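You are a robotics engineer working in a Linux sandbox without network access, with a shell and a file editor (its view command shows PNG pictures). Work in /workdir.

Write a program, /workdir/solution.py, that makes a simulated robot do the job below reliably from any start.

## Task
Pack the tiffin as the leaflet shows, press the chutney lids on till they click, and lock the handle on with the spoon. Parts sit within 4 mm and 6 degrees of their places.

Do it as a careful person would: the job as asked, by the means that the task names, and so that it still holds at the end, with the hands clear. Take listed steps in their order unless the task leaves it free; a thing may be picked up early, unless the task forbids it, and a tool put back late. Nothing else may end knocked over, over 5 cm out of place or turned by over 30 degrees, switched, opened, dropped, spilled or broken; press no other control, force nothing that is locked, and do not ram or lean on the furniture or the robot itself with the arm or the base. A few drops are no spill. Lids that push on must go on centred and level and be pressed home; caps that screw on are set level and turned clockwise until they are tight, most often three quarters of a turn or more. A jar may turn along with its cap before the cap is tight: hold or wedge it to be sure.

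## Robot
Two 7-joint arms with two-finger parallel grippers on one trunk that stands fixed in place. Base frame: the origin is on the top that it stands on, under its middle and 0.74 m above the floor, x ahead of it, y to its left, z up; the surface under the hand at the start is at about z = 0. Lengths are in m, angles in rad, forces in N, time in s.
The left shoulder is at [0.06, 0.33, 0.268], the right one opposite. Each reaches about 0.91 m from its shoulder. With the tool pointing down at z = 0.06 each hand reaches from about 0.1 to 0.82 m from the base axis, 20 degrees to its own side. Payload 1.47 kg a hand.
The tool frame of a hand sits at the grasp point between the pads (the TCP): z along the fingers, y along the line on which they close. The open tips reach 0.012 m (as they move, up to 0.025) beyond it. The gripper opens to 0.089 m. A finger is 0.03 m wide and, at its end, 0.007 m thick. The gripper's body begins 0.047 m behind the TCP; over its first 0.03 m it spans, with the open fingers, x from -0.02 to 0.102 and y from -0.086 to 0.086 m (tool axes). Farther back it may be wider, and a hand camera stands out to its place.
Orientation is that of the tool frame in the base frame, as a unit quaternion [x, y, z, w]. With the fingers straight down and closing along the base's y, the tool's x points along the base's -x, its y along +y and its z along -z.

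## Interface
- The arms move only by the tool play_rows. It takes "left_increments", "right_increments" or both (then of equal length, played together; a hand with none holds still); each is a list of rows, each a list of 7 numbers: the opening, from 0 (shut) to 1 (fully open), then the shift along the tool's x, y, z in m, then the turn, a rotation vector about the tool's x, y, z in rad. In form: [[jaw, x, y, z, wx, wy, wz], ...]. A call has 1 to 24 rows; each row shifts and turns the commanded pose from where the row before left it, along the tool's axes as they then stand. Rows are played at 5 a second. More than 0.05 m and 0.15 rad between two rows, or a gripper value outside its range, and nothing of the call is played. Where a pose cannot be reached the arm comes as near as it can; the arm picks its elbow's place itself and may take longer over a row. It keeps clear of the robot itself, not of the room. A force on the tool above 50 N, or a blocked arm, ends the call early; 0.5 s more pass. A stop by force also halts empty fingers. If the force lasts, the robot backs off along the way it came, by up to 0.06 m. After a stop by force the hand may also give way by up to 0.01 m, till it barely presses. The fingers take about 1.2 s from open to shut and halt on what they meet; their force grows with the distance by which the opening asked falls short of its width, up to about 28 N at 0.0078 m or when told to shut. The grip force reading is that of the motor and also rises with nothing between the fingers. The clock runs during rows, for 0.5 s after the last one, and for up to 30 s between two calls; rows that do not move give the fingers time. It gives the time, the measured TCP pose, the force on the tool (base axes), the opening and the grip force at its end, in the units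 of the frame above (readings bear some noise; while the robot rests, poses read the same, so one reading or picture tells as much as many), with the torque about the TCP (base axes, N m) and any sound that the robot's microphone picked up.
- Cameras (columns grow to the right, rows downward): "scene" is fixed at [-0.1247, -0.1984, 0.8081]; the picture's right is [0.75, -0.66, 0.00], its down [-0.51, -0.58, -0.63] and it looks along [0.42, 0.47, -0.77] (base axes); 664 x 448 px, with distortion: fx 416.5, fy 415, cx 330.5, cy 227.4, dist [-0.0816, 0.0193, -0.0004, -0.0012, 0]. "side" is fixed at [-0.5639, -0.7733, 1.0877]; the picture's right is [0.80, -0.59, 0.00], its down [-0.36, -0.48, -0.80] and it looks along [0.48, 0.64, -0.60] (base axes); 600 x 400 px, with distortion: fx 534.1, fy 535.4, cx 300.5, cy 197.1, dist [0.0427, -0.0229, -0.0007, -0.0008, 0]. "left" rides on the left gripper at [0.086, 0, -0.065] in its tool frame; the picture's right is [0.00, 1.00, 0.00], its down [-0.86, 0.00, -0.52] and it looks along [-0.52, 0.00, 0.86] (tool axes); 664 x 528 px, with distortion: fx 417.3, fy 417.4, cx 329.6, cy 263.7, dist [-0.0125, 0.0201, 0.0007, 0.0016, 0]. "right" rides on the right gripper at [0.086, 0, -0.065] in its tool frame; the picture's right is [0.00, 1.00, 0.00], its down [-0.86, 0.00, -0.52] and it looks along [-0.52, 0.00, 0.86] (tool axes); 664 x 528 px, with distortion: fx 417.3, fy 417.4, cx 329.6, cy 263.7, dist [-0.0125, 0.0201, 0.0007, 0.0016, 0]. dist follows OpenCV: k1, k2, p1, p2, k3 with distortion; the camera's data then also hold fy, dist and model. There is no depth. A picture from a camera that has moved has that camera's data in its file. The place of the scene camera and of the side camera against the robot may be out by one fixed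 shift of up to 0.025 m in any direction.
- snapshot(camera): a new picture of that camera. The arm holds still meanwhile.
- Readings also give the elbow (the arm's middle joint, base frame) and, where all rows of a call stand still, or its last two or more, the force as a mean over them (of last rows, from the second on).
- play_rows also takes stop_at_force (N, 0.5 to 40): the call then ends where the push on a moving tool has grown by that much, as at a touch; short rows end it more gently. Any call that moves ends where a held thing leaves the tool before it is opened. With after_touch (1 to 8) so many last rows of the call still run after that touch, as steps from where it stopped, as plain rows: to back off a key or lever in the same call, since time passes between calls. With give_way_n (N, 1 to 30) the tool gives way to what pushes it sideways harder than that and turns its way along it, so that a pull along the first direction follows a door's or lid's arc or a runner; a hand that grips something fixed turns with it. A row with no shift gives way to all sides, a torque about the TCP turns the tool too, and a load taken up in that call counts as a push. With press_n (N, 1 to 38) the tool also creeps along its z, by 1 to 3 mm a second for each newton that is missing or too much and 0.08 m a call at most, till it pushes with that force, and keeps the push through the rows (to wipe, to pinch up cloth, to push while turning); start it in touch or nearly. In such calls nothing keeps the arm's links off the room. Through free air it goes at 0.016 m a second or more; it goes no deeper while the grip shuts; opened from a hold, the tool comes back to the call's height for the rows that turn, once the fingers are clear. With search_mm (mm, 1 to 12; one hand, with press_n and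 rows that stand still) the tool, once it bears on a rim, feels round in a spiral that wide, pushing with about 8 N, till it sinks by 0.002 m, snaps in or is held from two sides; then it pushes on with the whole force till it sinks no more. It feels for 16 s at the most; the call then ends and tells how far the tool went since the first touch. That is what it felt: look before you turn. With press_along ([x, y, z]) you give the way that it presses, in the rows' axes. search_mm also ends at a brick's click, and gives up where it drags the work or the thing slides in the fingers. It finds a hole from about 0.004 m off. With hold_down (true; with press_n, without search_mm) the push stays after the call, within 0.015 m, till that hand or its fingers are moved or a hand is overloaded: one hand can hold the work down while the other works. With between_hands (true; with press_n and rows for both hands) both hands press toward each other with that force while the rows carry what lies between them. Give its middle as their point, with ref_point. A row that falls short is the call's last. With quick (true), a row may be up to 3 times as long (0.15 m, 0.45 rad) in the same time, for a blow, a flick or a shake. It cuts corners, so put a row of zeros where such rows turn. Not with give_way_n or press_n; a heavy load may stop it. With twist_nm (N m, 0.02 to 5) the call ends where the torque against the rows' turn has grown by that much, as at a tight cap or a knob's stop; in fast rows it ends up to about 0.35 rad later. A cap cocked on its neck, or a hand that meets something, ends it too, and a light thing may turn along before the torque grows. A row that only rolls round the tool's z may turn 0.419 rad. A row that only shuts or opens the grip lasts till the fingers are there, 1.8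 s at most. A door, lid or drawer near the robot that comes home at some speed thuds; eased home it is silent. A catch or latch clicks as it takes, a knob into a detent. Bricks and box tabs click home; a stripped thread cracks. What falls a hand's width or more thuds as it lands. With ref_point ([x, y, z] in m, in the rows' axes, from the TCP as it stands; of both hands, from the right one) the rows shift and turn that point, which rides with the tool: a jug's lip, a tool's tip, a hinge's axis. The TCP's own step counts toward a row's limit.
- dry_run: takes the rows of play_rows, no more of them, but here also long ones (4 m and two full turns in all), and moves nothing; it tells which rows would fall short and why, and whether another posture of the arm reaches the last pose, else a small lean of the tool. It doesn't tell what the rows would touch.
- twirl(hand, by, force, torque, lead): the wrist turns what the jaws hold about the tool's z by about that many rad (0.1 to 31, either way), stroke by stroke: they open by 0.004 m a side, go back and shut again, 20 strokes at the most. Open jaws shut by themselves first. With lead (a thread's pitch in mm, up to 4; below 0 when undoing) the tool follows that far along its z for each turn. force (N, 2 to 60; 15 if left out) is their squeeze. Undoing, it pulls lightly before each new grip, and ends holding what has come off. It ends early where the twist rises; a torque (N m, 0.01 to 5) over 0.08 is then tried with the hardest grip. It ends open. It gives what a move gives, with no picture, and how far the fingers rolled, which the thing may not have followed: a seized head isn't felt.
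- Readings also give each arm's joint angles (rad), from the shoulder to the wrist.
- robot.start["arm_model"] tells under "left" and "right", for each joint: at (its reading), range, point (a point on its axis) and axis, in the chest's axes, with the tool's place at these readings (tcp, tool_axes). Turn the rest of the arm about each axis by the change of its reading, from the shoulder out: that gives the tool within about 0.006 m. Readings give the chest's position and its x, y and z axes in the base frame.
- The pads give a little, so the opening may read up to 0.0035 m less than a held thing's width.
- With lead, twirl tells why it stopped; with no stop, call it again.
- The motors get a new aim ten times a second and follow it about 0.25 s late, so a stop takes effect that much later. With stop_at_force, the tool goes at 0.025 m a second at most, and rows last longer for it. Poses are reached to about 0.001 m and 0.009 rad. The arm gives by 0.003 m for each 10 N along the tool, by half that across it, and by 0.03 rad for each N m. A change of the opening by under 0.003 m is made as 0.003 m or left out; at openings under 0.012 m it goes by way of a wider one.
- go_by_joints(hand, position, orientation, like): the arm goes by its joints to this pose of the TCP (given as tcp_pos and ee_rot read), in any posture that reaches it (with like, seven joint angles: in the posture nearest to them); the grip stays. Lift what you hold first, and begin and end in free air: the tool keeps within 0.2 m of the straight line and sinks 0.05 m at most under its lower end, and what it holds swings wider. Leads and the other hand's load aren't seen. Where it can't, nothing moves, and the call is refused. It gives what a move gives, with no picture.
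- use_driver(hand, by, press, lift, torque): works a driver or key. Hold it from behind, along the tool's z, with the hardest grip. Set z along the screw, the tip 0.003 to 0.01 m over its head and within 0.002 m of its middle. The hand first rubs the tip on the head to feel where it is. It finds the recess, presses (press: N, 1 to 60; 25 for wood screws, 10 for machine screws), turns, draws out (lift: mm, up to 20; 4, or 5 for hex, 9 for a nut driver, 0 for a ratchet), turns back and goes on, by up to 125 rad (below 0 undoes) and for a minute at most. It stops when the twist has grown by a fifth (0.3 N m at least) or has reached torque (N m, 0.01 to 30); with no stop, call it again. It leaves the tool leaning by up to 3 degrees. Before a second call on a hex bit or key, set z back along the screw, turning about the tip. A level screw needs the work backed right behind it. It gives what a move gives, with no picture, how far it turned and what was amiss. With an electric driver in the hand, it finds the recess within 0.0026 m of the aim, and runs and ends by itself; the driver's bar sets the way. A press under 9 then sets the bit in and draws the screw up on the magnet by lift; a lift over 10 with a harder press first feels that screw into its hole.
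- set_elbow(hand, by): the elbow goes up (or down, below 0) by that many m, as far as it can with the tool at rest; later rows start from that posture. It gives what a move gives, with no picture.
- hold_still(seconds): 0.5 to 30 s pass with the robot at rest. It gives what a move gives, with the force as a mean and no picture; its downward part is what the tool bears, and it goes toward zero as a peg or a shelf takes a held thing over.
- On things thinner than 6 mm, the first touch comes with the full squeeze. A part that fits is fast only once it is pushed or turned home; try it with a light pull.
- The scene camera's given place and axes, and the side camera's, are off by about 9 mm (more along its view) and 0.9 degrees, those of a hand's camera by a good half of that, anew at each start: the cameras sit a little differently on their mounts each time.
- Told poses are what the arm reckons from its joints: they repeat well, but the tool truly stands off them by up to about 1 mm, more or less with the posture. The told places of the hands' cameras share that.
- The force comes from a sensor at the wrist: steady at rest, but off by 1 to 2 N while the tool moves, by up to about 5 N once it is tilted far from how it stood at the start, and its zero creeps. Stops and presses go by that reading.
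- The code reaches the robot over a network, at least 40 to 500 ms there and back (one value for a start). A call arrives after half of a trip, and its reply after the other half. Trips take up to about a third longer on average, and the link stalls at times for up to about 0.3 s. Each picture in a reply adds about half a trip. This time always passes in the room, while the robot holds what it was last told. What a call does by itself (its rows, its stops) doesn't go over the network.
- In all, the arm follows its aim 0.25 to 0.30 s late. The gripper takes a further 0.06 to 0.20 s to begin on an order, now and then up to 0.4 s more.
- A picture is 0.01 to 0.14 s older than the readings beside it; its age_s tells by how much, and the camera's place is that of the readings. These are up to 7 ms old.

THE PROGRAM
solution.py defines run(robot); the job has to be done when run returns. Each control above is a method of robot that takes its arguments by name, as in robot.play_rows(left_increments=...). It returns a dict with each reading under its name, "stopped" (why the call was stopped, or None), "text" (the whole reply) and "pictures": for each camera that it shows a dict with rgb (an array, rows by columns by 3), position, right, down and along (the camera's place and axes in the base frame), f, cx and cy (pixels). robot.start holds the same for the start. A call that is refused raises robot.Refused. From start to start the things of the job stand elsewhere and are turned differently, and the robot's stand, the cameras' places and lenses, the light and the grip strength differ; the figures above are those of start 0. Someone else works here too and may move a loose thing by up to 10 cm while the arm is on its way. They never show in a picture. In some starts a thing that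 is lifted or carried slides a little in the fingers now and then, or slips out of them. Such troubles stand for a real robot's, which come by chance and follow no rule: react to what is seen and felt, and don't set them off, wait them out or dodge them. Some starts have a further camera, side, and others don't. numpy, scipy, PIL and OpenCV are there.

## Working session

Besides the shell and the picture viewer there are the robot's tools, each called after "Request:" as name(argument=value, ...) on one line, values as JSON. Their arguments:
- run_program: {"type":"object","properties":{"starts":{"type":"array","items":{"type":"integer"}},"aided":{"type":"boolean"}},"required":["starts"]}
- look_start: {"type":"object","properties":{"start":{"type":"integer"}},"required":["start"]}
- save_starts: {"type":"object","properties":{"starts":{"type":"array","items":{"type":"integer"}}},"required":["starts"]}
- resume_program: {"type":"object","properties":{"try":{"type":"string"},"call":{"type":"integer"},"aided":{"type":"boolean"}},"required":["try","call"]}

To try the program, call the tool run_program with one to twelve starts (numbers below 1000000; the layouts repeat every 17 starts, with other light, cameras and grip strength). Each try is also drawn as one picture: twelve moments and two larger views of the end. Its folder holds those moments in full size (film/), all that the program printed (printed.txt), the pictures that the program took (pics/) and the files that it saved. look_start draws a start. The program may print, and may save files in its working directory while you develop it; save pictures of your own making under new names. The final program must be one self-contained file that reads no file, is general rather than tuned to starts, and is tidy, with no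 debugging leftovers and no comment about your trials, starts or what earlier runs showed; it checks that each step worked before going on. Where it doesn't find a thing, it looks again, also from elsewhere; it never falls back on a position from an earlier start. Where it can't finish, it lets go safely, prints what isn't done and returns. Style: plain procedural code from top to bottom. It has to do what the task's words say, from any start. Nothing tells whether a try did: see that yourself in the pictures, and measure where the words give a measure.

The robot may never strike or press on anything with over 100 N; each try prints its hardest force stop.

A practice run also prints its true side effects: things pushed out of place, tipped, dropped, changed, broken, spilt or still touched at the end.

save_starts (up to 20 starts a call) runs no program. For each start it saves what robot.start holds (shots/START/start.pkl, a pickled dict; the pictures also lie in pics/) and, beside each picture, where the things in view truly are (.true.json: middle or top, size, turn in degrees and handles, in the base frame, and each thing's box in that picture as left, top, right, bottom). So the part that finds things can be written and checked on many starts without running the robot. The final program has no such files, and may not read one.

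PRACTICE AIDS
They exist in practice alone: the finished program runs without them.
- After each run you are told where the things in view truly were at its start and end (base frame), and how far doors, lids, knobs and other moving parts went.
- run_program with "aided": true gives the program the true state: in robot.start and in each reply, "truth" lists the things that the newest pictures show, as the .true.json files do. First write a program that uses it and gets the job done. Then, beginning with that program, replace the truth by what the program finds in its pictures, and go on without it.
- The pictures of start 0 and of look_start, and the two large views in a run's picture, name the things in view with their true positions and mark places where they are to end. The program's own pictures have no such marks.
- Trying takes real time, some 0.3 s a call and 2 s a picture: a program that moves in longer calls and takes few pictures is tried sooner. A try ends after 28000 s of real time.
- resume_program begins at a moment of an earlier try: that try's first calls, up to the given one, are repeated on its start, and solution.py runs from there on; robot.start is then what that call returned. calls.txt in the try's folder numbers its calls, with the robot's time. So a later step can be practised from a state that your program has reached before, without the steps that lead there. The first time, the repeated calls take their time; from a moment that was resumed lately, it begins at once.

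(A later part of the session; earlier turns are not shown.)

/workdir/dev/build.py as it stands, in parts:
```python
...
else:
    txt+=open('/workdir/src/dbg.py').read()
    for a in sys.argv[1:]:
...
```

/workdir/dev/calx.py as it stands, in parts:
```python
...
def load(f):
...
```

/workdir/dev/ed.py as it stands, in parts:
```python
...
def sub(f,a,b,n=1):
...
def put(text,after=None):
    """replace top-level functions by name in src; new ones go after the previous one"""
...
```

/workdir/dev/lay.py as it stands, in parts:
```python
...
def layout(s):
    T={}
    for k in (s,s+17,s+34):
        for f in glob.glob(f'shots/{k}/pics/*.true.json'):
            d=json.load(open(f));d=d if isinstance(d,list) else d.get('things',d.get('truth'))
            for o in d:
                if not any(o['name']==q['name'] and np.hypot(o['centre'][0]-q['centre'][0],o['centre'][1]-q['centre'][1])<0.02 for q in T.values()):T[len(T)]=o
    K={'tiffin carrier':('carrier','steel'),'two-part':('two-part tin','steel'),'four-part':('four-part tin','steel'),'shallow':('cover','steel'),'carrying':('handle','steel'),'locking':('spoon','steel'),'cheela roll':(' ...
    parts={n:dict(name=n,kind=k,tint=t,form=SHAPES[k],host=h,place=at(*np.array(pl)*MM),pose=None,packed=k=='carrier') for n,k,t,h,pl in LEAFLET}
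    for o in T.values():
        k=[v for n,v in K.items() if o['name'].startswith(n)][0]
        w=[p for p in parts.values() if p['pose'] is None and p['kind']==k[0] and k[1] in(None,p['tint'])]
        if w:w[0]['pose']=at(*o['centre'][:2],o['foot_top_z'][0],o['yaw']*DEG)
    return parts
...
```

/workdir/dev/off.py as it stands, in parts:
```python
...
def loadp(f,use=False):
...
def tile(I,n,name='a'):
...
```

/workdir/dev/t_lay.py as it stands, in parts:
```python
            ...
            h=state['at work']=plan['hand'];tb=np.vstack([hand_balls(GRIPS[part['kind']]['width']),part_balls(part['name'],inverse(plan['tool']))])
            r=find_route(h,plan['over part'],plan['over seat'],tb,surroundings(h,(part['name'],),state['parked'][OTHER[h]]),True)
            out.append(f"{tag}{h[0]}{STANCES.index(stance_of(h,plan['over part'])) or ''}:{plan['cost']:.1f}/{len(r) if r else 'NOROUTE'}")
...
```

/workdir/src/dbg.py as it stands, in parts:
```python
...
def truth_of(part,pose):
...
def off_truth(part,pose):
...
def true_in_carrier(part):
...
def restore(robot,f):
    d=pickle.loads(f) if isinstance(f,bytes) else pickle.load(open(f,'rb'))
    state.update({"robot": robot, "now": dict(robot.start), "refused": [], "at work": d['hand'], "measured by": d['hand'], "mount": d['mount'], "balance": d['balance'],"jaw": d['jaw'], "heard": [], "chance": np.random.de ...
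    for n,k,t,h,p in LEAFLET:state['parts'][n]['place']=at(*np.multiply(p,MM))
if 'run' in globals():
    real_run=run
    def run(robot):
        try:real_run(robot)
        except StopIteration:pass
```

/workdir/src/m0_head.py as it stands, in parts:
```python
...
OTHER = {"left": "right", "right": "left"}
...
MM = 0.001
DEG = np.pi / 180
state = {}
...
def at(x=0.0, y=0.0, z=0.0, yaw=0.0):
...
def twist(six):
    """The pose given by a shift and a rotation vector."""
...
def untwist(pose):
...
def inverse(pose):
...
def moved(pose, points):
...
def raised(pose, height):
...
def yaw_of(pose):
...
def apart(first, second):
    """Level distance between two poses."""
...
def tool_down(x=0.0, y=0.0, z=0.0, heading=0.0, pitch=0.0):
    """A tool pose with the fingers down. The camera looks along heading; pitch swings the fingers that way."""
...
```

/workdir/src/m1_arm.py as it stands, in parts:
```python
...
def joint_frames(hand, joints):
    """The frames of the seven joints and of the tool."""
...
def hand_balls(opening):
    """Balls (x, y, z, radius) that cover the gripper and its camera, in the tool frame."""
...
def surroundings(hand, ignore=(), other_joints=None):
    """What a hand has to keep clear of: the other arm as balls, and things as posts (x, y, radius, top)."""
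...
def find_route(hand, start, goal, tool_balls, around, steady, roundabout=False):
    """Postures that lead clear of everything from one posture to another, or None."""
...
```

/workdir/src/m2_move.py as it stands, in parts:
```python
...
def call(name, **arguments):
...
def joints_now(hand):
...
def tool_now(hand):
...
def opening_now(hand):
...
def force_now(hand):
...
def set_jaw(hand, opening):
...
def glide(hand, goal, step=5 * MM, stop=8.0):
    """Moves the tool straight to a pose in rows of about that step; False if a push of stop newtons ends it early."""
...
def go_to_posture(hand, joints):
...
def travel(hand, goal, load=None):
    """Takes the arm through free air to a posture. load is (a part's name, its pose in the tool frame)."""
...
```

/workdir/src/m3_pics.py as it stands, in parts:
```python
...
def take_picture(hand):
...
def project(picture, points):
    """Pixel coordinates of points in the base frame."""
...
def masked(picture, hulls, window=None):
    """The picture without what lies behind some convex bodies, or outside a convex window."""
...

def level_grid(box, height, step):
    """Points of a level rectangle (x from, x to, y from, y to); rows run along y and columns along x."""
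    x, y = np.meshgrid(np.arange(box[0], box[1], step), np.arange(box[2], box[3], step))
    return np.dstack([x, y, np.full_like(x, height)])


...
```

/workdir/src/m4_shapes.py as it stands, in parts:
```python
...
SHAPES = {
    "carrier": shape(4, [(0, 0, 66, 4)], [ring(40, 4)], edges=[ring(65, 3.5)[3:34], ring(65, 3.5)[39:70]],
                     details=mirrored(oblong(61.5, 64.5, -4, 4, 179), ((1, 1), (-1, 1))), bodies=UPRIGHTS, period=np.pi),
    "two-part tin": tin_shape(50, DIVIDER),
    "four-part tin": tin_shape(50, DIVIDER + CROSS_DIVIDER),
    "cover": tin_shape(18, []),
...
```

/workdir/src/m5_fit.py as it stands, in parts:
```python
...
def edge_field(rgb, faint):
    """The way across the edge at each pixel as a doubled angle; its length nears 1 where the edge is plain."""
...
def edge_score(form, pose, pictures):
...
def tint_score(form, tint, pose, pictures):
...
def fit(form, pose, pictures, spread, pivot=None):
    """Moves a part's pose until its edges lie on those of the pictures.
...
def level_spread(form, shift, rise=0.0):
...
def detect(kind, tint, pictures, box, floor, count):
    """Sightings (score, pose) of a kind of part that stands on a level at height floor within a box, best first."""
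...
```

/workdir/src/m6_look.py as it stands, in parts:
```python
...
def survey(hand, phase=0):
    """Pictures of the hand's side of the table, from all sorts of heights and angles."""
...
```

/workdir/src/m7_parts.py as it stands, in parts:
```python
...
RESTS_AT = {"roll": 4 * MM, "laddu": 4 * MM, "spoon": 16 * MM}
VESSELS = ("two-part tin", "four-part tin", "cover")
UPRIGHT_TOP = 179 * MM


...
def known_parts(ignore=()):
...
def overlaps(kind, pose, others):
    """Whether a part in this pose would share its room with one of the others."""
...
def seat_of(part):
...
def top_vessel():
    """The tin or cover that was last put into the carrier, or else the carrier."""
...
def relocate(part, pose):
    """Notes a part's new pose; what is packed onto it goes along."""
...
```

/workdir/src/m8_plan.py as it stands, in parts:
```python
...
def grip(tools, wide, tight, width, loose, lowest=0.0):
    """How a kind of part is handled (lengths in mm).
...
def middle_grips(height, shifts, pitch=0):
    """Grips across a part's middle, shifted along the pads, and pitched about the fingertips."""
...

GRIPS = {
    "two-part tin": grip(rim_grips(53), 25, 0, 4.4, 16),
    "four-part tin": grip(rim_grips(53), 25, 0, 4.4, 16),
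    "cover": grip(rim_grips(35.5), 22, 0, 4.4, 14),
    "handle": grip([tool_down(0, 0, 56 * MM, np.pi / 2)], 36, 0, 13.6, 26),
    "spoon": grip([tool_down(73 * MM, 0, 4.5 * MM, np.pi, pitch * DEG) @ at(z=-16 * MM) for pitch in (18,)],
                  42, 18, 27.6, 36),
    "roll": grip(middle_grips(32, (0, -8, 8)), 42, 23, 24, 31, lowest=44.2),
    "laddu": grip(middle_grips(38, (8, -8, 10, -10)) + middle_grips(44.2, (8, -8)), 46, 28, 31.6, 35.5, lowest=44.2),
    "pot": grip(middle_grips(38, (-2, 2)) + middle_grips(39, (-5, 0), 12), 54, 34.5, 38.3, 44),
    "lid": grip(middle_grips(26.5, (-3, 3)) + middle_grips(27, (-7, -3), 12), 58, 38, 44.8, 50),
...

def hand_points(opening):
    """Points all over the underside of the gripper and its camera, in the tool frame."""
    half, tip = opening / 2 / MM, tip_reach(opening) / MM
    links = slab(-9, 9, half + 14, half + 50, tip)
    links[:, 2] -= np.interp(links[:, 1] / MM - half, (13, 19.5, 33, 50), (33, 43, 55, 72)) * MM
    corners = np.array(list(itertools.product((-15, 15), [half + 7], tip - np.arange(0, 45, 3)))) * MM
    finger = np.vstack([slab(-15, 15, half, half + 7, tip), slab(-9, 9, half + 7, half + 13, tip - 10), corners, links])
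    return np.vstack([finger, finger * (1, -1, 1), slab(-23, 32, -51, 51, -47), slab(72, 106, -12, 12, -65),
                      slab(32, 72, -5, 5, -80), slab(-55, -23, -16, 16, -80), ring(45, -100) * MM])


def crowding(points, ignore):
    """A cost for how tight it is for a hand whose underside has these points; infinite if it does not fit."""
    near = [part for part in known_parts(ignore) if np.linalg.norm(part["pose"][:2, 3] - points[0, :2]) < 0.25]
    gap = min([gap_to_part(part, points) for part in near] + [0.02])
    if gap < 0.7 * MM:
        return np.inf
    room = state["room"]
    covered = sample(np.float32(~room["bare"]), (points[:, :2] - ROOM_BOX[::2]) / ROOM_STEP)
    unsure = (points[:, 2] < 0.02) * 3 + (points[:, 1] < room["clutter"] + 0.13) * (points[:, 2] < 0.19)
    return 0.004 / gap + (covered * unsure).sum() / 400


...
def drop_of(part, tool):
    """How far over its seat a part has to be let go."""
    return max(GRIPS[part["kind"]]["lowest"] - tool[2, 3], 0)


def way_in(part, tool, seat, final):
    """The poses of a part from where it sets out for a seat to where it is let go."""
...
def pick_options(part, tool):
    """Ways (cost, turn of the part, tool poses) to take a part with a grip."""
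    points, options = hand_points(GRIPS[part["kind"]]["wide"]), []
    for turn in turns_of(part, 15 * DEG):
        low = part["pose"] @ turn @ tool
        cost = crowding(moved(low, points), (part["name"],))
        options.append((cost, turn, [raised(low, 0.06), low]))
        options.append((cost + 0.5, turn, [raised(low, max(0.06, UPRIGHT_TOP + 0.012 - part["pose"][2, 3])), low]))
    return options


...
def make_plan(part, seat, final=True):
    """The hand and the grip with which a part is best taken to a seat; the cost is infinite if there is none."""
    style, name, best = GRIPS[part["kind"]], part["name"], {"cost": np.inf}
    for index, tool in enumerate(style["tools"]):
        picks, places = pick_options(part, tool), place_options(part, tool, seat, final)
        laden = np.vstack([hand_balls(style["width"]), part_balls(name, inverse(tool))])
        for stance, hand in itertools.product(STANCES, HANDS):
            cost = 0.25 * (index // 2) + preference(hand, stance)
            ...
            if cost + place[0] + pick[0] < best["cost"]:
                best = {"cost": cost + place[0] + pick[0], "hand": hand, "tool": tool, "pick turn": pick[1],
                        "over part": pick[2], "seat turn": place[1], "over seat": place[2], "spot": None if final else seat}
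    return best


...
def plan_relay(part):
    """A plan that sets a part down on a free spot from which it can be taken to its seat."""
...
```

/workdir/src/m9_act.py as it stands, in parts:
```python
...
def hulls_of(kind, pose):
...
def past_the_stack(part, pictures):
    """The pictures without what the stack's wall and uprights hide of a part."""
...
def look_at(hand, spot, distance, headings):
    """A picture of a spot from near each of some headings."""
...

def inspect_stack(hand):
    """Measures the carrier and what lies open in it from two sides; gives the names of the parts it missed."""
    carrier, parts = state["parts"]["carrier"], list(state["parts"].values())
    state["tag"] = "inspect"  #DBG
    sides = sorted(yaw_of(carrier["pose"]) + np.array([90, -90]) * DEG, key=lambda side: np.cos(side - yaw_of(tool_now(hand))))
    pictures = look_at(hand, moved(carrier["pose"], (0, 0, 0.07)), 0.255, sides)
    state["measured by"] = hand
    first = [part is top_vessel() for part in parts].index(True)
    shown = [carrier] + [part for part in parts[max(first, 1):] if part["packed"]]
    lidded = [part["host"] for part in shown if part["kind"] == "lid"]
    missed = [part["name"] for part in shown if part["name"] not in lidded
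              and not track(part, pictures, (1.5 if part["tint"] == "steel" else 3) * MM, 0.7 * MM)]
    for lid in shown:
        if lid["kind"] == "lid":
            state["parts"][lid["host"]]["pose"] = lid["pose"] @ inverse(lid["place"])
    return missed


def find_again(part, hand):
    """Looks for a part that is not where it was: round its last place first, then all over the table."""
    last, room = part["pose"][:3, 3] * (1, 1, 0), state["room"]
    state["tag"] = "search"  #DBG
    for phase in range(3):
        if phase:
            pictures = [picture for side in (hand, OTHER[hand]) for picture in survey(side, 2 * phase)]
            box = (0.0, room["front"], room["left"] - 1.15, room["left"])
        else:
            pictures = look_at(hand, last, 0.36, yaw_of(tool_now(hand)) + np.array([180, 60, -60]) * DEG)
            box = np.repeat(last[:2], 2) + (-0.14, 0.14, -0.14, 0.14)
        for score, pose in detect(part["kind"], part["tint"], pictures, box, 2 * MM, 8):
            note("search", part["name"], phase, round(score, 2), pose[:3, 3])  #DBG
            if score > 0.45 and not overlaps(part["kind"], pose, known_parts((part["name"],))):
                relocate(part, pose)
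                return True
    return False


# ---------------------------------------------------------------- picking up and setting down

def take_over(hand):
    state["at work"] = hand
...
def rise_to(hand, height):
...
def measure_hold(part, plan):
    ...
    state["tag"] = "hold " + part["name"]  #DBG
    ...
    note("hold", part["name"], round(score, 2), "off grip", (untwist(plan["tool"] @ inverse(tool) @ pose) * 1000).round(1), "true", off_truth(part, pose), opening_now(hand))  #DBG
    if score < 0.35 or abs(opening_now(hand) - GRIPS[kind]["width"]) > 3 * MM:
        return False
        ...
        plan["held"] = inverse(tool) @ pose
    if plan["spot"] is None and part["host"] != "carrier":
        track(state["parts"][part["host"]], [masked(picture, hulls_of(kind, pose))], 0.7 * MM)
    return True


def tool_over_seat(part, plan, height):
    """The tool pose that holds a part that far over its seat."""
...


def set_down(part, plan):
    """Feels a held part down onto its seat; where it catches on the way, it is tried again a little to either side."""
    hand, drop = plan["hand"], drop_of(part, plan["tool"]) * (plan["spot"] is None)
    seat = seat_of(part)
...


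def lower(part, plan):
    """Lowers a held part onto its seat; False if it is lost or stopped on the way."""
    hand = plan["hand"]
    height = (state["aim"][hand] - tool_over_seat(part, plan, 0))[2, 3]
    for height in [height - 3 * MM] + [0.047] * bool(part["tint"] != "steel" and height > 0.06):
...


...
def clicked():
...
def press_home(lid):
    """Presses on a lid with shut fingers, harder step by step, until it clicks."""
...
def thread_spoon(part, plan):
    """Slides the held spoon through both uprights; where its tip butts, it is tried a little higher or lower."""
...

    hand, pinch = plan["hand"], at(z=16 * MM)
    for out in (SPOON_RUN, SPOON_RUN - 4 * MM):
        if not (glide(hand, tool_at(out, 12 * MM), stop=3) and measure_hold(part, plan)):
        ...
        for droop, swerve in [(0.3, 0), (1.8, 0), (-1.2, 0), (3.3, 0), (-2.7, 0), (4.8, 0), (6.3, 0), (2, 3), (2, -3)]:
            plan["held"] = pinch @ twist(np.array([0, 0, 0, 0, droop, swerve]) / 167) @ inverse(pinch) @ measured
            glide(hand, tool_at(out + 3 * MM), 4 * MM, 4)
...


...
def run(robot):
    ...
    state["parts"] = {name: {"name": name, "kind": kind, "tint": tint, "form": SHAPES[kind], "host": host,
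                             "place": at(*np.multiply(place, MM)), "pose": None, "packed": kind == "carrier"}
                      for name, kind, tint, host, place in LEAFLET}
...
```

```bash
cd /workdir && head -c 700 runs/017_start23/printed.txt; echo; sed -n 2p runs/017_start23/printed.txt | cut -c1-900; cat > /tmp/f.py <<'EOF'
exec(open('dev/off.py').read())
I=[]
for r in ('015_start22','015_start18'):
    F=[f for f in sorted(glob.glob(f'runs/{r}/p*.pkl'))[-8:] if pickle.load(open(f,'rb'))['tag']=='inspect'][-2:]
    for f in F:
        p=loadp(f,True);c=project(p,moved(state['parts']['carrier']['pose'],[(0,0,0.03)]))[0].astype(int)
        I.append(cv2.resize(p['raw'][max(c[1]-110,0):c[1]+110,c[0]-110:c[0]+110],None,fx=2.2,fy=2.2,interpolation=cv2.INTER_CUBIC))
tile(I,2)
EOF
python3 /tmp/f.py
```

```text
{'stopped': None, 'text': 'every row is in reach', 'every row is in reach': '', 'truth': [{'name': 'tiffin carrier', 'centre': [0.302, 0.028, 0.09], 'size': [0.13, 0.13, 0.179], 'yaw': -90.0, 'tilt': 0, 'foot_top_z': [0.0, 0.179]}, {'name': 'two-part tiffin tin', 'centre': [0.295, 0.191, 0.025], 'size': [0.136, 0.12, 0.05], 'yaw': -83.0, 'tilt': 0, 'foot_top_z': [0.0, 0.05]}, {'name': 'two-part tiffin tin', 'centre': [0.221, 0.397, 0.025], 'size': [0.136, 0.12, 0.05], 'yaw': 75.0, 'tilt': 0, 'foot_top_z': [0.0, 0.05]}, {'name': 'four-part tiffin tin', 'centre': [0.45, 0.295, 0.025], 'size': [0.136, 0.12, 0.05], 'yaw': -87.0, 'tilt': 0, 'foot_top_z': [0.0, 0.05]}, {'name': 'shallow tiffin cov
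{'stopped': None, 'text': 'right hand would fall short: row 1 (row 1: joint 2, 4 at its end (1 is at the shoulder); short by 0.132 m and 0.0 rad; no clear posture reaches the last pose from here)', 'right hand would fall short': 'row 1 (row 1: joint 2, 4 at its end (1 is at the shoulder); short by 0.132 m and 0.0 rad; no clear posture reaches the last pose from here)', 'truth': [{'name': 'tiffin carrier', 'centre': [0.302, 0.028, 0.09], 'size': [0.13, 0.13, 0.179], 'yaw': -90.0, 'tilt': 0, 'foot_top_z': [0.0, 0.179]}, {'name': 'two-part tiffin tin', 'centre': [0.295, 0.191, 0.025], 'size': [0.136, 0.12, 0.05], 'yaw': -83.0, 'tilt': 0, 'foot_top_z': [0.0, 0.05]}, {'name': 'two-part tiffin tin', 'centre': [0.221, 0.397, 0.025], 'size': [0.136, 0.12, 0.05], 'yaw': 75.0, 'tilt': 0, 'foot_top_z': [0.0, 0.05]}, {'name': 'four-part tiffin tin', 'centre': [0.45, 0.295, 0.025], 'size': [0.136, 0.
```

View /workdir/pics/a.png

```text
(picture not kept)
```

```bash
cd /workdir && cat > dev/t_insp.py <<'EOF'
exec(open('dev/off.py').read())
import collections
def dividers(top):
    plates=[np.array(list(itertools.product((-57,57),(-1,1),(6,24.5))))*MM]
    if top['kind']=='four-part tin':plates.append(plates[0][:,[1,0,2]])
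    return plates
def hide(part,p,top):
    eye=moved(inverse(top['pose']),p['pose'][:3,3]);c=moved(inverse(top['pose']),part['pose'][:3,3])
    H=[moved(top['pose'],pl) for pl,ax in zip(dividers(top),(1,0)) if eye[ax]*c[ax]<0]
    return masked(p,H)
def chroma(p,k):
    rgb=p['rgb'];c=np.float32(400*(rgb-rgb.mean(2,keepdims=True))/(rgb.sum(2,keepdims=True)+k))*(1+k/400)
    return dict(p,rgb=c,field=edge_field(c,6))
E=collections.defaultdict(list);rng=np.random.default_rng(0)
for d in sorted(sum((glob.glob(f'runs/{r}_*') for r in sys.argv[1:]),[])):
    F=[f for f in sorted(glob.glob(d+'/p*.pkl'))[30:] if pickle.load(open(f,'rb'))['tag']=='inspect']
    for a,b in zip(F,F[1:]):
        if int(b[-7:-4])!=int(a[-7:-4])+1:continue
        P=[loadp(a,True),loadp(b,True)];top=top_vessel();parts=list(state['parts'].values())
        shown=[q for q in parts[[q is top for q in parts].index(True)+1:] if q['packed'] and q['tint']!='steel']
        for q in shown:
            if any(l['host']==q['name'] for l in shown):continue
            o=truth_of(q,q['pose'])
            if o is None or np.hypot(*(o['centre'][:2]-q['pose'][:2,3]))>0.02:continue
            z=top['place'][2,3]+(0.027 if q['kind']=='lid' else 0.006)
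            start=at(*(o['centre'][:2]+rng.normal(0,0.002,2)),z,yaw_of(q['pose']));V=past_the_stack(q,P);W=[hide(q,p,top) for p in V] if q['kind'] in('roll','laddu') else V
            for n,views,rise in (('old',V,.7),('hide',W,0),('chroma30',[chroma(p,30) for p in W],0),('chroma300',[chroma(p,300) for p in W],0),('chroma300 z',[chroma(p,300) for p in W],.7)):
                pose=fit(q['form'],start,views,level_spread(q['form'],3*MM,rise*MM))
                E[q['kind'],n].append([*(pose[:2,3]-o['centre'][:2])*1000,(pose[2,3]-z)*1000,edge_score(q['form'],pose,views)])
for k,v in sorted(E.items()):
    v=np.array(v);e=np.hypot(*v[:,:2].T);print(k,len(v),'rms %.2f max %.2f z %.1f+-%.1f score min %.2f med %.2f'%(np.sqrt((e**2).mean()),e.max(),v[:,2].mean(),v[:,2].std(),v[:,3].min(),np.median(v[:,3])))
EOF
time python3 dev/t_insp.py 014 015
```

```text
('laddu', 'chroma30') 30 rms 1.33 max 2.21 z -0.0+-0.0 score min 0.64 med 0.77
('laddu', 'chroma300') 30 rms 1.38 max 2.28 z -0.0+-0.0 score min 0.50 med 0.60
('laddu', 'chroma300 z') 30 rms 1.27 max 2.13 z -0.5+-0.6 score min 0.53 med 0.61
('laddu', 'hide') 30 rms 1.36 max 2.24 z -0.0+-0.0 score min 0.53 med 0.59
('laddu', 'old') 30 rms 1.25 max 2.37 z -0.4+-0.6 score min 0.53 med 0.60
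('lid', 'chroma30') 9 rms 1.30 max 2.21 z -0.0+-0.0 score min 0.30 med 0.53
('lid', 'chroma300') 9 rms 1.41 max 2.24 z -0.0+-0.0 score min 0.29 med 0.46
('lid', 'chroma300 z') 9 rms 1.40 max 2.20 z -0.8+-0.5 score min 0.29 med 0.47
('lid', 'hide') 9 rms 1.03 max 1.58 z -0.0+-0.0 score min 0.55 med 0.70
('lid', 'old') 9 rms 1.06 max 1.58 z -0.3+-0.6 score min 0.55 med 0.73
('pot', 'chroma30') 18 rms 1.11 max 2.21 z -0.0+-0.0 score min 0.55 med 0.65
('pot', 'chroma300') 18 rms 0.94 max 1.71 z 0.0+-0.0 score min 0.32 med 0.45
('pot', 'chroma300 z') 18 rms 0.94 max 1.67 z 0.3+-0.6 score min 0.33 med 0.45
('pot', 'hide') 18 rms 0.86 max 1.51 z -0.0+-0.0 score min 0.58 med 0.75
('pot', 'old') 18 rms 0.91 max 1.49 z -0.6+-0.6 score min 0.58 med 0.78
('roll', 'chroma30') 35 rms 1.39 max 2.41 z -0.0+-0.0 score min 0.52 med 0.68
('roll', 'chroma300') 35 rms 1.35 max 2.44 z -0.0+-0.0 score min 0.39 med 0.56
('roll', 'chroma300 z') 35 rms 1.33 max 2.65 z -0.5+-1.2 score min 0.39 med 0.56
('roll', 'hide') 35 rms 1.48 max 4.15 z -0.0+-0.0 score min 0.53 med 0.71
('roll', 'old') 35 rms 1.48 max 4.01 z -0.7+-1.0 score min 0.63 med 0.74
real	0m36.127s
user	0m32.695s
sys	0m0.767s
```

```bash
cd /workdir && python3 - <<'EOF'
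s=open('dev/t_insp.py').read()
s=s.replace("        for q in shown:\n","        if not shown:continue\n        tp=fit(top['form'],top['pose'],past_the_stack(top,P),level_spread(top['form'],1.5*MM,.7*MM));te=tp[:2,3]-truth_of(top,tp)['centre'][:2];E['tin',''].append([*te*1000,(tp[2,3]-top['place'][2,3])*1000,1])\n        for q in shown:\n")
s=s.replace("-o['centre'][:2])*1000,(pose","-o['centre'][:2]-te)*1000,(pose").replace("z=top['place'][2,3]+","z=tp[2,3]+")
open('dev/t_insp.py','w').write(s)
EOF
time python3 dev/t_insp.py 014 015
```

```text
('laddu', 'chroma30') 30 rms 0.56 max 1.29 z 0.0+-0.0 score min 0.72 med 0.78
('laddu', 'chroma300') 30 rms 0.51 max 0.95 z 0.0+-0.0 score min 0.52 med 0.59
('laddu', 'chroma300 z') 30 rms 0.59 max 1.30 z 0.6+-0.4 score min 0.53 med 0.61
('laddu', 'hide') 30 rms 0.77 max 1.58 z 0.0+-0.0 score min 0.56 med 0.61
('laddu', 'old') 30 rms 0.74 max 1.64 z 0.4+-0.7 score min 0.56 med 0.62
('lid', 'chroma30') 9 rms 1.38 max 2.31 z -0.0+-0.0 score min 0.30 med 0.53
('lid', 'chroma300') 9 rms 1.22 max 1.94 z -0.0+-0.0 score min 0.28 med 0.47
('lid', 'chroma300 z') 9 rms 1.25 max 1.96 z -0.3+-0.3 score min 0.28 med 0.47
('lid', 'hide') 9 rms 0.73 max 1.05 z 0.0+-0.0 score min 0.55 med 0.73
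('lid', 'old') 9 rms 0.77 max 1.08 z 0.4+-0.4 score min 0.55 med 0.73
('pot', 'chroma30') 18 rms 0.82 max 1.73 z 0.0+-0.0 score min 0.55 med 0.66
('pot', 'chroma300') 18 rms 0.74 max 1.50 z 0.0+-0.0 score min 0.32 med 0.44
('pot', 'chroma300 z') 18 rms 0.90 max 1.91 z 0.1+-1.2 score min 0.34 med 0.46
('pot', 'hide') 18 rms 0.61 max 1.24 z 0.0+-0.0 score min 0.58 med 0.77
('pot', 'old') 18 rms 0.60 max 1.14 z 0.2+-0.2 score min 0.59 med 0.78
('roll', 'chroma30') 35 rms 1.25 max 3.06 z -0.0+-0.0 score min 0.53 med 0.70
('roll', 'chroma300') 35 rms 1.21 max 3.03 z -0.0+-0.0 score min 0.36 med 0.56
('roll', 'chroma300 z') 35 rms 1.23 max 3.00 z -0.2+-0.9 score min 0.39 med 0.56
('roll', 'hide') 35 rms 1.23 max 3.00 z -0.0+-0.0 score min 0.58 med 0.72
('roll', 'old') 35 rms 1.27 max 2.99 z -0.5+-0.8 score min 0.64 med 0.74
('tin', '') 59 rms 1.04 max 1.84 z -0.8+-0.7 score min 1.00 med 1.00
real	0m37.887s
user	0m35.466s
sys	0m0.566s
```

```bash
cd /workdir && cat > /tmp/e.py <<'EOF'
exec(open('dev/ed.py').read())
# grips
sub('m8','''    "spoon": grip([tool_down(73 * MM, 0, 4.5 * MM, np.pi, pitch * DEG) @ at(z=-16 * MM) for pitch in (18,)],
                  42, 18, 27.6, 36),
    "roll": grip(middle_grips(32, (0, -8, 8)), 42, 23, 24, 31, lowest=44.2),
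    "laddu": grip(middle_grips(38, (8, -8, 10, -10)) + middle_grips(44.2, (8, -8)), 46, 28, 31.6, 35.5, lowest=44.2),
''','''    "spoon": grip([BOWL @ tool_down(heading=np.pi, pitch=pitch * DEG) @ at(-along * MM, 0, -depth * MM)
                   for pitch, along, depth in ((18, 0, 16), (35, 0, 16), (18, 11.5, 22))], 42, 18, 27.6, 36),
    "roll": grip(middle_grips(33.5, (0, -8, 8)), 42, 24.8, 25, 31, lowest=44.2),
    "laddu": grip(middle_grips(38, (8, -8, 10, -10)), 46, 28, 31.6, 35.5, lowest=44.2),
    "packed laddu": grip(middle_grips(44.2, (8, -8, 10, -10)), 38, 28, 30.5, 35.5),
    "packed pot": grip(middle_grips(44.5, (-2, 2)), 44, 34.5, 38.8, 44),
''')
sub('m8','GRIPS = {','BOWL = at(73 * MM, 0, 4.5 * MM)\nGRIPS = {')
put('''def grips_of(part):
    return GRIPS.get("packed " * part["packed"] + part["kind"], GRIPS[part["kind"]])
''',after='slab')
s=open('src/m8_plan.py').read()
i=s.index('def hand_points');s=s[:i]+s[i:].replace('GRIPS[part["kind"]]','grips_of(part)');open('src/m8_plan.py','w').write(s)
sub('m8','    if gap < 0.7 * MM:','    if min(gap, points[:, 2].min()) < 0.7 * MM:')
sub('m8','''        options.append((cost, turn, [raised(low, 0.06), low]))
        options.append((cost + 0.5, turn,''','''        options.append((cost + 0.5, turn, [raised(low, 0.06), low]))
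        options.append((cost, turn,''')
sub('m8','''                best = {"cost": cost + place[0] + pick[0], "hand": hand, "tool": tool, "pick turn": pick[1],
                        "over part": pick[2], "seat turn": place[1], "over seat": place[2], "spot": None if final else seat}''',
'''                best = dict(style, cost=cost + place[0] + pick[0], hand=hand, tool=tool, laden=laden, spot=None if final else seat,
                            pick_turn=pick[1], over_part=pick[2], seat_turn=place[1], over_seat=place[2])''')
put('''def travel(hand, goal, load=None, laden=None):
    """Takes the arm through free air to a posture. load names a held part; laden are balls that cover it and the hand."""
    tool_balls, around = laden if load else hand_balls(opening_now(hand)), surroundings(hand, (load,))
    for attempt in range(2):
        route = find_route(hand, joints_now(hand), goal, tool_balls, around, load not in (None, "spoon"), attempt > 0)
        note("route", hand, attempt, route and len(route), level=2 if route else 0)  #DBG
        if route and all(go_to_posture(hand, joints) for joints in route):
            return True
    return False


def locate(part, pictures, shift, rise=0.0):
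    """A standing part's pose, or None if the pictures do not show it near its known place."""
    form, views = part["form"], past_the_stack(part, pictures)
    pose = fit(form, part["pose"], views, level_spread(form, shift, rise))
    score = edge_score(form, pose, views) * min(1, 2.5 * tint_score(form, part["tint"], pose, views)
                                                + (part["packed"] and part["tint"] == "steel"))
    note("track", part["name"], round(score, 2), "moved", (untwist(inverse(part["pose"]) @ pose) * 1000).round(1), "true", off_truth(part, pose), state["tag"])  #DBG
    return pose if score > 0.35 else None
'''.split('\n\n\n')[0])
put('''def locate(part, pictures, shift, rise=0.0):
    """A standing part's pose, or None if the pictures do not show it near its known place."""
    form, views = part["form"], past_the_stack(part, pictures)
    pose = fit(form, part["pose"], views, level_spread(form, shift, rise))
    score = edge_score(form, pose, views)
    if part["tint"] != "steel" or not part["packed"]:
        score *= min(1, 2.5 * tint_score(form, part["tint"], pose, views))
    note("track", part["name"], round(score, 2), "moved", (untwist(inverse(part["pose"]) @ pose) * 1000).round(1), "true", off_truth(part, pose), state["tag"])  #DBG
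    return pose if score > 0.35 else None


def track(part, pictures, shift, rise=0.0):
    """Brings a standing part's pose up to date; False if it is not there."""
    pose = locate(part, pictures, shift, rise)
    if pose is not None:
        relocate(part, pose)
    return pose is not None
''',after='past_the_stack')
put('''def open_parts():
    """The packed parts that no tin covers yet."""
    names = list(state["parts"])
    return [state["parts"][name] for name in names[names.index(top_vessel()["name"]) + 1:] if state["parts"][name]["packed"]]
''',after='top_vessel')
put('''def inspect_stack(hand):
    """Measures the carrier and what lies open in it from two sides, and searches for whatever is missing."""
    carrier, top = state["parts"]["carrier"], top_vessel()
    take_over(hand)
    for _ in range(3):
        state["tag"] = "inspect"  #DBG
        sides = sorted(yaw_of(carrier["pose"]) + np.array([90, -90]) * DEG, key=lambda side: np.cos(side - yaw_of(tool_now(hand))))
        pictures = look_at(hand, moved(carrier["pose"], (0, 0, 0.07)), 0.255, sides)
        if track(carrier, pictures, 1.5 * MM, 0.7 * MM) and (top is carrier or track(top, pictures, 1.5 * MM, 0.7 * MM)):
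            break
        find_again(top, hand)
    else:
        return False
    state["measured by"] = hand
    lidded = [part["host"] for part in open_parts()]
    for part in open_parts():
        if part["name"] in lidded:
            continue
        if not (track(part, pictures, (1.5 if part["tint"] == "steel" else 3) * MM, 0.7 * MM) or track(part, pictures, 7 * MM)):
            part["packed"] = False
            if not find_again(part, hand):
                return False
        elif part["kind"] == "lid":
            state["parts"][part["host"]]["pose"] = part["pose"] @ inverse(part["place"])
    return True


def find_again(part, hand):
    """Looks for a part that is not where it was: round its last place first, then all over the table."""
    last, room, carrier, top = part["pose"], state["room"], state["parts"]["carrier"], top_vessel()
    state["tag"] = "search"  #DBG
    for phase in range(3):
        if phase:
            pictures = [picture for side in (OTHER[hand], hand) for picture in survey(side, 2 * phase)]
            box = (0.0, room["front"], room["left"] - 1.15, room["left"])
        else:
            pictures = look_at(hand, last[:3, 3], 0.36, yaw_of(tool_now(hand)) + np.array([180, 60, -60]) * DEG)
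            box = box_round(last, 0.14)
        levels = [(box, last[2, 3])] if part is top else [(box, floor) for floor in {0, RESTS_AT.get(part["kind"], 0)}]
        if part["tint"] != "steel":
            levels.append((box_round(top["pose"], 0.04), top["pose"][2, 3] + 6 * MM))
        others = [other for other in known_parts((part["name"],)) if not other["packed"]] + open_parts() * (part is not top)
        views = pictures if part is top else past_the_stack(part, pictures)
        sightings = [sighting for level in levels for sighting in detect(part["kind"], part["tint"], views, *level, 6)]
        for score, pose in sorted(sightings, key=lambda sighting: -sighting[0]):
            note("search", part["name"], phase, round(score, 2), pose[:3, 3], off_truth(part, pose), level=int(score < 0.45))  #DBG
            if score > 0.45 and not overlaps(part["kind"], pose, others):
                if part is top:
                    pose = pose @ at(yaw=np.pi * (pose[:3, 0] @ last[:3, 0] < 0))
                    part, pose = carrier, pose @ inverse(last) @ carrier["pose"]
                relocate(part, pose)
                return True
    return False


def reach(hand, joints):
    """Travels to a posture with an empty hand; one that cannot be reached is left out of later plans."""
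    arrived = travel(hand, joints)
    if not arrived:
        state["refused"].append(joints)
    return arrived


def within_reach(hand, tools):
    """Whether the robot would let the tool glide from where it is through some poses."""
    poses = [state["aim"][hand]] + tools
    rows = [[state["jaw"][hand], *untwist(inverse(a) @ b)] for a, b in zip(poses, poses[1:])]
    possible = "fall short" not in call("dry_run", **{hand + "_increments": rows})["text"]
    if not possible:
        state["refused"].append(joints_now(hand))
    return possible


def rehearse(part, plan):
    """Goes a plan's way backward with the empty hand, so that it meets with no refusal once it holds the part."""
    hand, seat = plan["hand"], target_of(part, plan)
    route = find_route(hand, plan["over_part"], plan["over_seat"], plan["laden"], surroundings(hand, (part["name"],)),
                       part["kind"] != "spoon")
    if not route:
        note("no laden route", part["name"], level=0)  #DBG
        state["refused"] += [plan["over_part"], plan["over_seat"]]
        return False
    plan["route"] = [plan["over_part"]] + route
    set_jaw(hand, plan["wide"])
    return (reach(hand, plan["over_seat"])
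            and within_reach(hand, [pose @ plan["tool"] for pose in way_in(part, plan["tool"], seat, plan["spot"] is None)])
            and all(reach(hand, joints) for joints in plan["route"][-2::-1])
            and within_reach(hand, [part["pose"] @ plan["pick_turn"] @ plan["tool"]]))


def target_of(part, plan):
    return (seat_of(part) if plan["spot"] is None else plan["spot"]) @ plan["seat_turn"]


def pick_up(part, plan):
    """Takes the part under the hand and lifts it."""
    hand = plan["hand"]
    height = state["aim"][hand][2, 3]
    part["pose"] = part["pose"] @ plan["pick_turn"]
    glide(hand, raised(part["pose"] @ plan["tool"], 0.056))
    state["tag"] = "pick " + part["name"]  #DBG
    if not track(part, [take_picture(hand)], (1 if part["packed"] else 4) * MM):
        rise_to(hand, height)
        part["lost"] = not part["packed"]
        return False
    low = part["pose"] @ plan["tool"]
    if glide(hand, raised(low, 0.035)) and not glide(hand, low, 2.5 * MM, 4):
        glide(hand, raised(tool_now(hand), 1.5 * MM))
    if (tool_now(hand) - low)[2, 3] < 3.5 * MM:
        set_jaw(hand, plan["tight"])
        note("grip", part["name"], opening_now(hand), state["now"][hand + "_grasp_force"], force_now(hand))  #DBG
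        if abs(opening_now(hand) - plan["width"]) < 2.5 * MM:
            plan["held"], plan["drop"] = inverse(plan["tool"]), drop_of(part, plan["tool"])
            rise_to(hand, low[2, 3] if part["packed"] and part["kind"] != "lid" else height)
            return True
        set_jaw(hand, plan["wide"])
    state["refused"].append(plan["over_part"])
    rise_to(hand, height)
    return False


def tool_over_seat(part, plan, height):
    """The tool pose that holds a part that far over its seat."""
    return raised(target_of(part, plan), height) @ inverse(plan["held"])


def deliver(part, plan):
    """Carries the held part along the plan's route and seats it; False if it is lost or stopped on the way."""
    hand = plan["hand"]
    if not all(travel(hand, joints, part["name"], plan["laden"]) for joints in plan["route"][1:]):
        return False
    if part["kind"] == "spoon" and plan["spot"] is None:
        return thread_spoon(part, plan)
    height = state["aim"][hand][2, 3]
    for _ in range(2):
        if lower(part, plan):
            return True
        rise_to(hand, height)
    return False


def let_go(plan, posture):
    """Opens the fingers and lifts the hand to the height that it has in a posture."""
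    set_jaw(plan["hand"], plan["loose"])
    rise_to(plan["hand"], joint_frames(plan["hand"], posture)[7][2, 3])


def put_back(part, plan):
    """Returns a part that could not be seated to where it was taken from, or else sets it down where the hand is."""
    hand = plan["hand"]
    if opening_now(hand) > plan["width"] - 3 * MM:
        back = dict(plan, spot=part["pose"], seat_turn=at())
        if travel(hand, plan["over_part"], part["name"], plan["laden"]) and glide(hand, tool_over_seat(part, back, 0.04)):
            set_down(part, back)
        else:
            glide(hand, raised(state["aim"][hand], 0.02 - state["aim"][hand][2, 3]), 2.5 * MM, 3)
    elif state["slipped at"] is not None:
        part["pose"] = at(*(state["slipped at"] @ plan["held"])[:2, 3])
    let_go(plan, plan["over_part"])


def move_part(part, plan):
    """Carries a plan out. A part that is in the tin already is only shifted."""
    if not pick_up(part, plan):
        return False
    state["slipped at"] = None
    if part["packed"] and part["kind"] != "lid":
        plan["seat_turn"] = at(yaw=yaw_of(part["pose"]) - yaw_of(seat_of(part)))
        glide(plan["hand"], tool_over_seat(part, plan, 4.5 * MM), MM, 2)
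        set_down(part, plan)
    else:
        part["packed"] = False
        if not deliver(part, plan):
            state["tag"] = "failed"; take_picture(plan["hand"]); note("FAILED", part["name"], off_truth(part, seat_of(part)), level=0)  #DBG
            put_back(part, plan)
            part["lost"] = True
            return False
    let_go(plan, plan["over_seat"])
    part.update(pose=target_of(part, dict(plan, seat_turn=at())), packed=plan["spot"] is None)
    return True


def is_seated(part):
    """Whether a part is packed and needs no setting right."""
    if part["kind"] == "lid":
        return part["packed"] and part["clicked"]
    movable = part["kind"] in ("pot", "laddu") and part["name"] not in [other["host"] for other in open_parts()]
    return part["packed"] and not (movable and apart(seat_of(part), part["pose"]) > part["play"])


def try_to_seat(part):
    """Makes one attempt at taking a part to its place; False if there is no way left to try."""
    for _ in range(20):
        plan = make_plan(part, seat_of(part))
        if plan["cost"] == np.inf and not part["packed"]:
            plan = plan_relay(part)
        note("plan", part["name"], round(plan["cost"], 1), plan.get("hand"), plan.get("over_part"), plan.get("over_seat"), plan.get("spot") is not None)  #DBG
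        if plan["cost"] == np.inf:
            break
        if state["measured by"] != plan["hand"] and plan["spot"] is None:
            if not inspect_stack(plan["hand"]):
                break
        elif take_over(plan["hand"]) and rehearse(part, plan):
            state["heard"] = []
            if move_part(part, plan) and part["packed"] and part["kind"] == "lid":
                part["clicked"] = any(clicked() or press_home(part) for _ in range(3))
            return True
    return False


def pack(part):
    """Takes a part to its place and sees to it that it, and all else that lies open in the carrier, sits right."""
    state["refused"] = []
    for _ in range(10):
        amiss = [other for other in [part] + open_parts() if not is_seated(other)]
        if not amiss:
            return True
        if not try_to_seat(amiss[0]):
            if amiss[0]["play"] == TOLERANCE:
                break
            amiss[0]["play"] = TOLERANCE
        elif amiss[0].pop("lost", False) and not find_again(amiss[0], state["at work"]) or not inspect_stack(state["at work"]):
            break
        note(amiss[0]["name"], state["at work"][0], "seen", (untwist(inverse(seat_of(amiss[0])) @ amiss[0]["pose"]) * 1000).round(1)[:3], "true", true_in_carrier(amiss[0]), level=0)  #DBG
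    return False
''')
sub('m9','abs(opening_now(hand) - GRIPS[kind]["width"])','abs(opening_now(hand) - plan["width"])')
sub('m9','''    if plan["spot"] is None and part["host"] != "carrier":
        track(state["parts"][part["host"]], [masked(picture, hulls_of(kind, pose))], 0.7 * MM)
    return True''','''    if plan["spot"] is not None:
        return True
    host, past = state["parts"][part["host"]], [masked(picture, hulls_of(kind, pose))]
    return locate(host, past, MM) is not None if host["kind"] == "carrier" else track(host, past, 0.7 * MM)''')
sub('m9','drop_of(part, plan["tool"]) * (plan["spot"] is None)','plan["drop"] * (plan["spot"] is None)')
put('''def box_round(pose, reach):
    return np.repeat(pose[:2, 3], 2) + (-reach, reach, -reach, reach)
''',after='level_grid')
sub('m7','UPRIGHT_TOP = 179 * MM','UPRIGHT_TOP = 179 * MM\nTOLERANCE = 4 * MM')
sub('m9','"pose": None, "packed": kind == "carrier"}','"pose": None, "packed": kind == "carrier",\n                             "clicked": False, "play": 2.3 * MM}')
sub('m9','''    hand, pinch = plan["hand"], at(z=16 * MM)
''','''    hand = plan["hand"]
''')
sub('m9','pinch @ twist(np.array([0, 0, 0, 0, droop, swerve]) / 167) @ inverse(pinch) @ measured','measured @ BOWL @ twist(np.array([0, 0, 0, 0, -droop, swerve]) / 167) @ inverse(BOWL)')
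s=open('src/dbg.py').read().replace("dict(q,form=SHAPES[q['kind']])","dict({'clicked':False,'play':0.0023},**q,form=SHAPES[q['kind']])").replace("KNOWN=(","KNOWN=('every row',")
s=s.replace("        except StopIteration:pass","        except StopIteration:pass\n        summary()")
s=s.replace("if 'run' in globals():",'''def summary():
    L=open('log.txt').read()
    print({k:L.count(k) for k in ('refused','FAILED','search','leant','left the tool','fall short','thud',' plan ') if k in L})
    if state.get('truth'):
        print('; '.join(l.split('! ')[1].split(' seen')[0].replace(' tin','').replace('first ','1').replace('second ','2').replace('third ','3').replace('fourth ','4')+l.split('true')[1].replace(' t0/0','').replace('/0','').replace(' y0.0','') for l in L.splitlines() if ' seen ' in l).replace('  ',' ').replace('  ',' '))
if 'run' in globals():''')
open('src/dbg.py','w').write(s)
for f in ('dev/t_lay.py',):
    s=open(f).read().replace('over part','over_part').replace('over seat','over_seat').replace("]]),True)","]]),part['kind']!='spoon')");open(f,'w').write(s)
EOF
python3 /tmp/e.py && python3 dev/build.py && cat > dev/t_seat.py <<'EOF'
exec(open('dev/off.py').read())
import collections
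E=collections.defaultdict(list);rng=np.random.default_rng(0)
def note(*a,**k):state['sc']=a[2]
for d in sorted(sum((glob.glob(f'runs/{r}_*') for r in sys.argv[1:]),[])):
    for f in sorted(glob.glob(d+'/p*.pkl'))[30:]:
        t=pickle.load(open(f,'rb'))['tag']
        if not t.startswith('hold'):continue
        p=loadp(f,True);q=state['parts'][t[5:]];state['tag']=t;h=state['parts'][q['host']]
        pose=min((p['d']['aim']@inverse(g) for g in GRIPS[q['kind']]['tools']),key=lambda P:apart(P,seat_of(q)))
        V=[masked(p,hulls_of(q['kind'],pose))];locate(h,V,MM);s=state['sc'];F=[];keep_=state['parts']['carrier']['pose']
        for k in range(3):
            a=rng.uniform(0,6.3);r=rng.uniform(0.015,0.08);relocate(state['parts']['carrier'],at(r*np.cos(a),r*np.sin(a))@keep_);locate(h,V,MM);F.append(state['sc'])
        E[q['kind']].append((s,max(F)))
for k,v in E.items():v=np.array(v);print(k,np.sort(v[:,0]).round(2)[:10],'false',np.sort(v[:,1]).round(2)[-5:])
EOF
python3 dev/t_seat.py 014 015
```

```text
1698 lines
two-part tin [-0.01  0.52  0.58  0.59  0.62  0.62  0.7   0.71  0.72  0.73] false [0.15 0.16 0.16 0.17 0.3 ]
roll [0.57 0.58 0.6  0.71 0.71 0.71 0.72 0.73 0.77 0.77] false [0.2  0.24 0.25 0.27 0.28]
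pot [0.71 0.72 0.77 0.77 0.79 0.8  0.81 0.82 0.83 0.86] false [0.13 0.15 0.15 0.17 0.29]
lid [0.7  0.7  0.71 0.76 0.77 0.77 0.79 0.79 0.8  0.8 ] false [0.01 0.01 0.06 0.08 0.1 ]
four-part tin [0.45 0.63 0.65] false [0.   0.13 0.36]
laddu [0.57 0.62 0.68 0.68 0.72 0.72 0.75 0.75 0.77 0.78] false [0.11 0.11 0.12 0.21 0.25]
cover [0.53 0.55 0.56] false [0.06 0.06 0.09]
handle [0.76 0.8  0.81] false [0.01 0.15 0.21]
```

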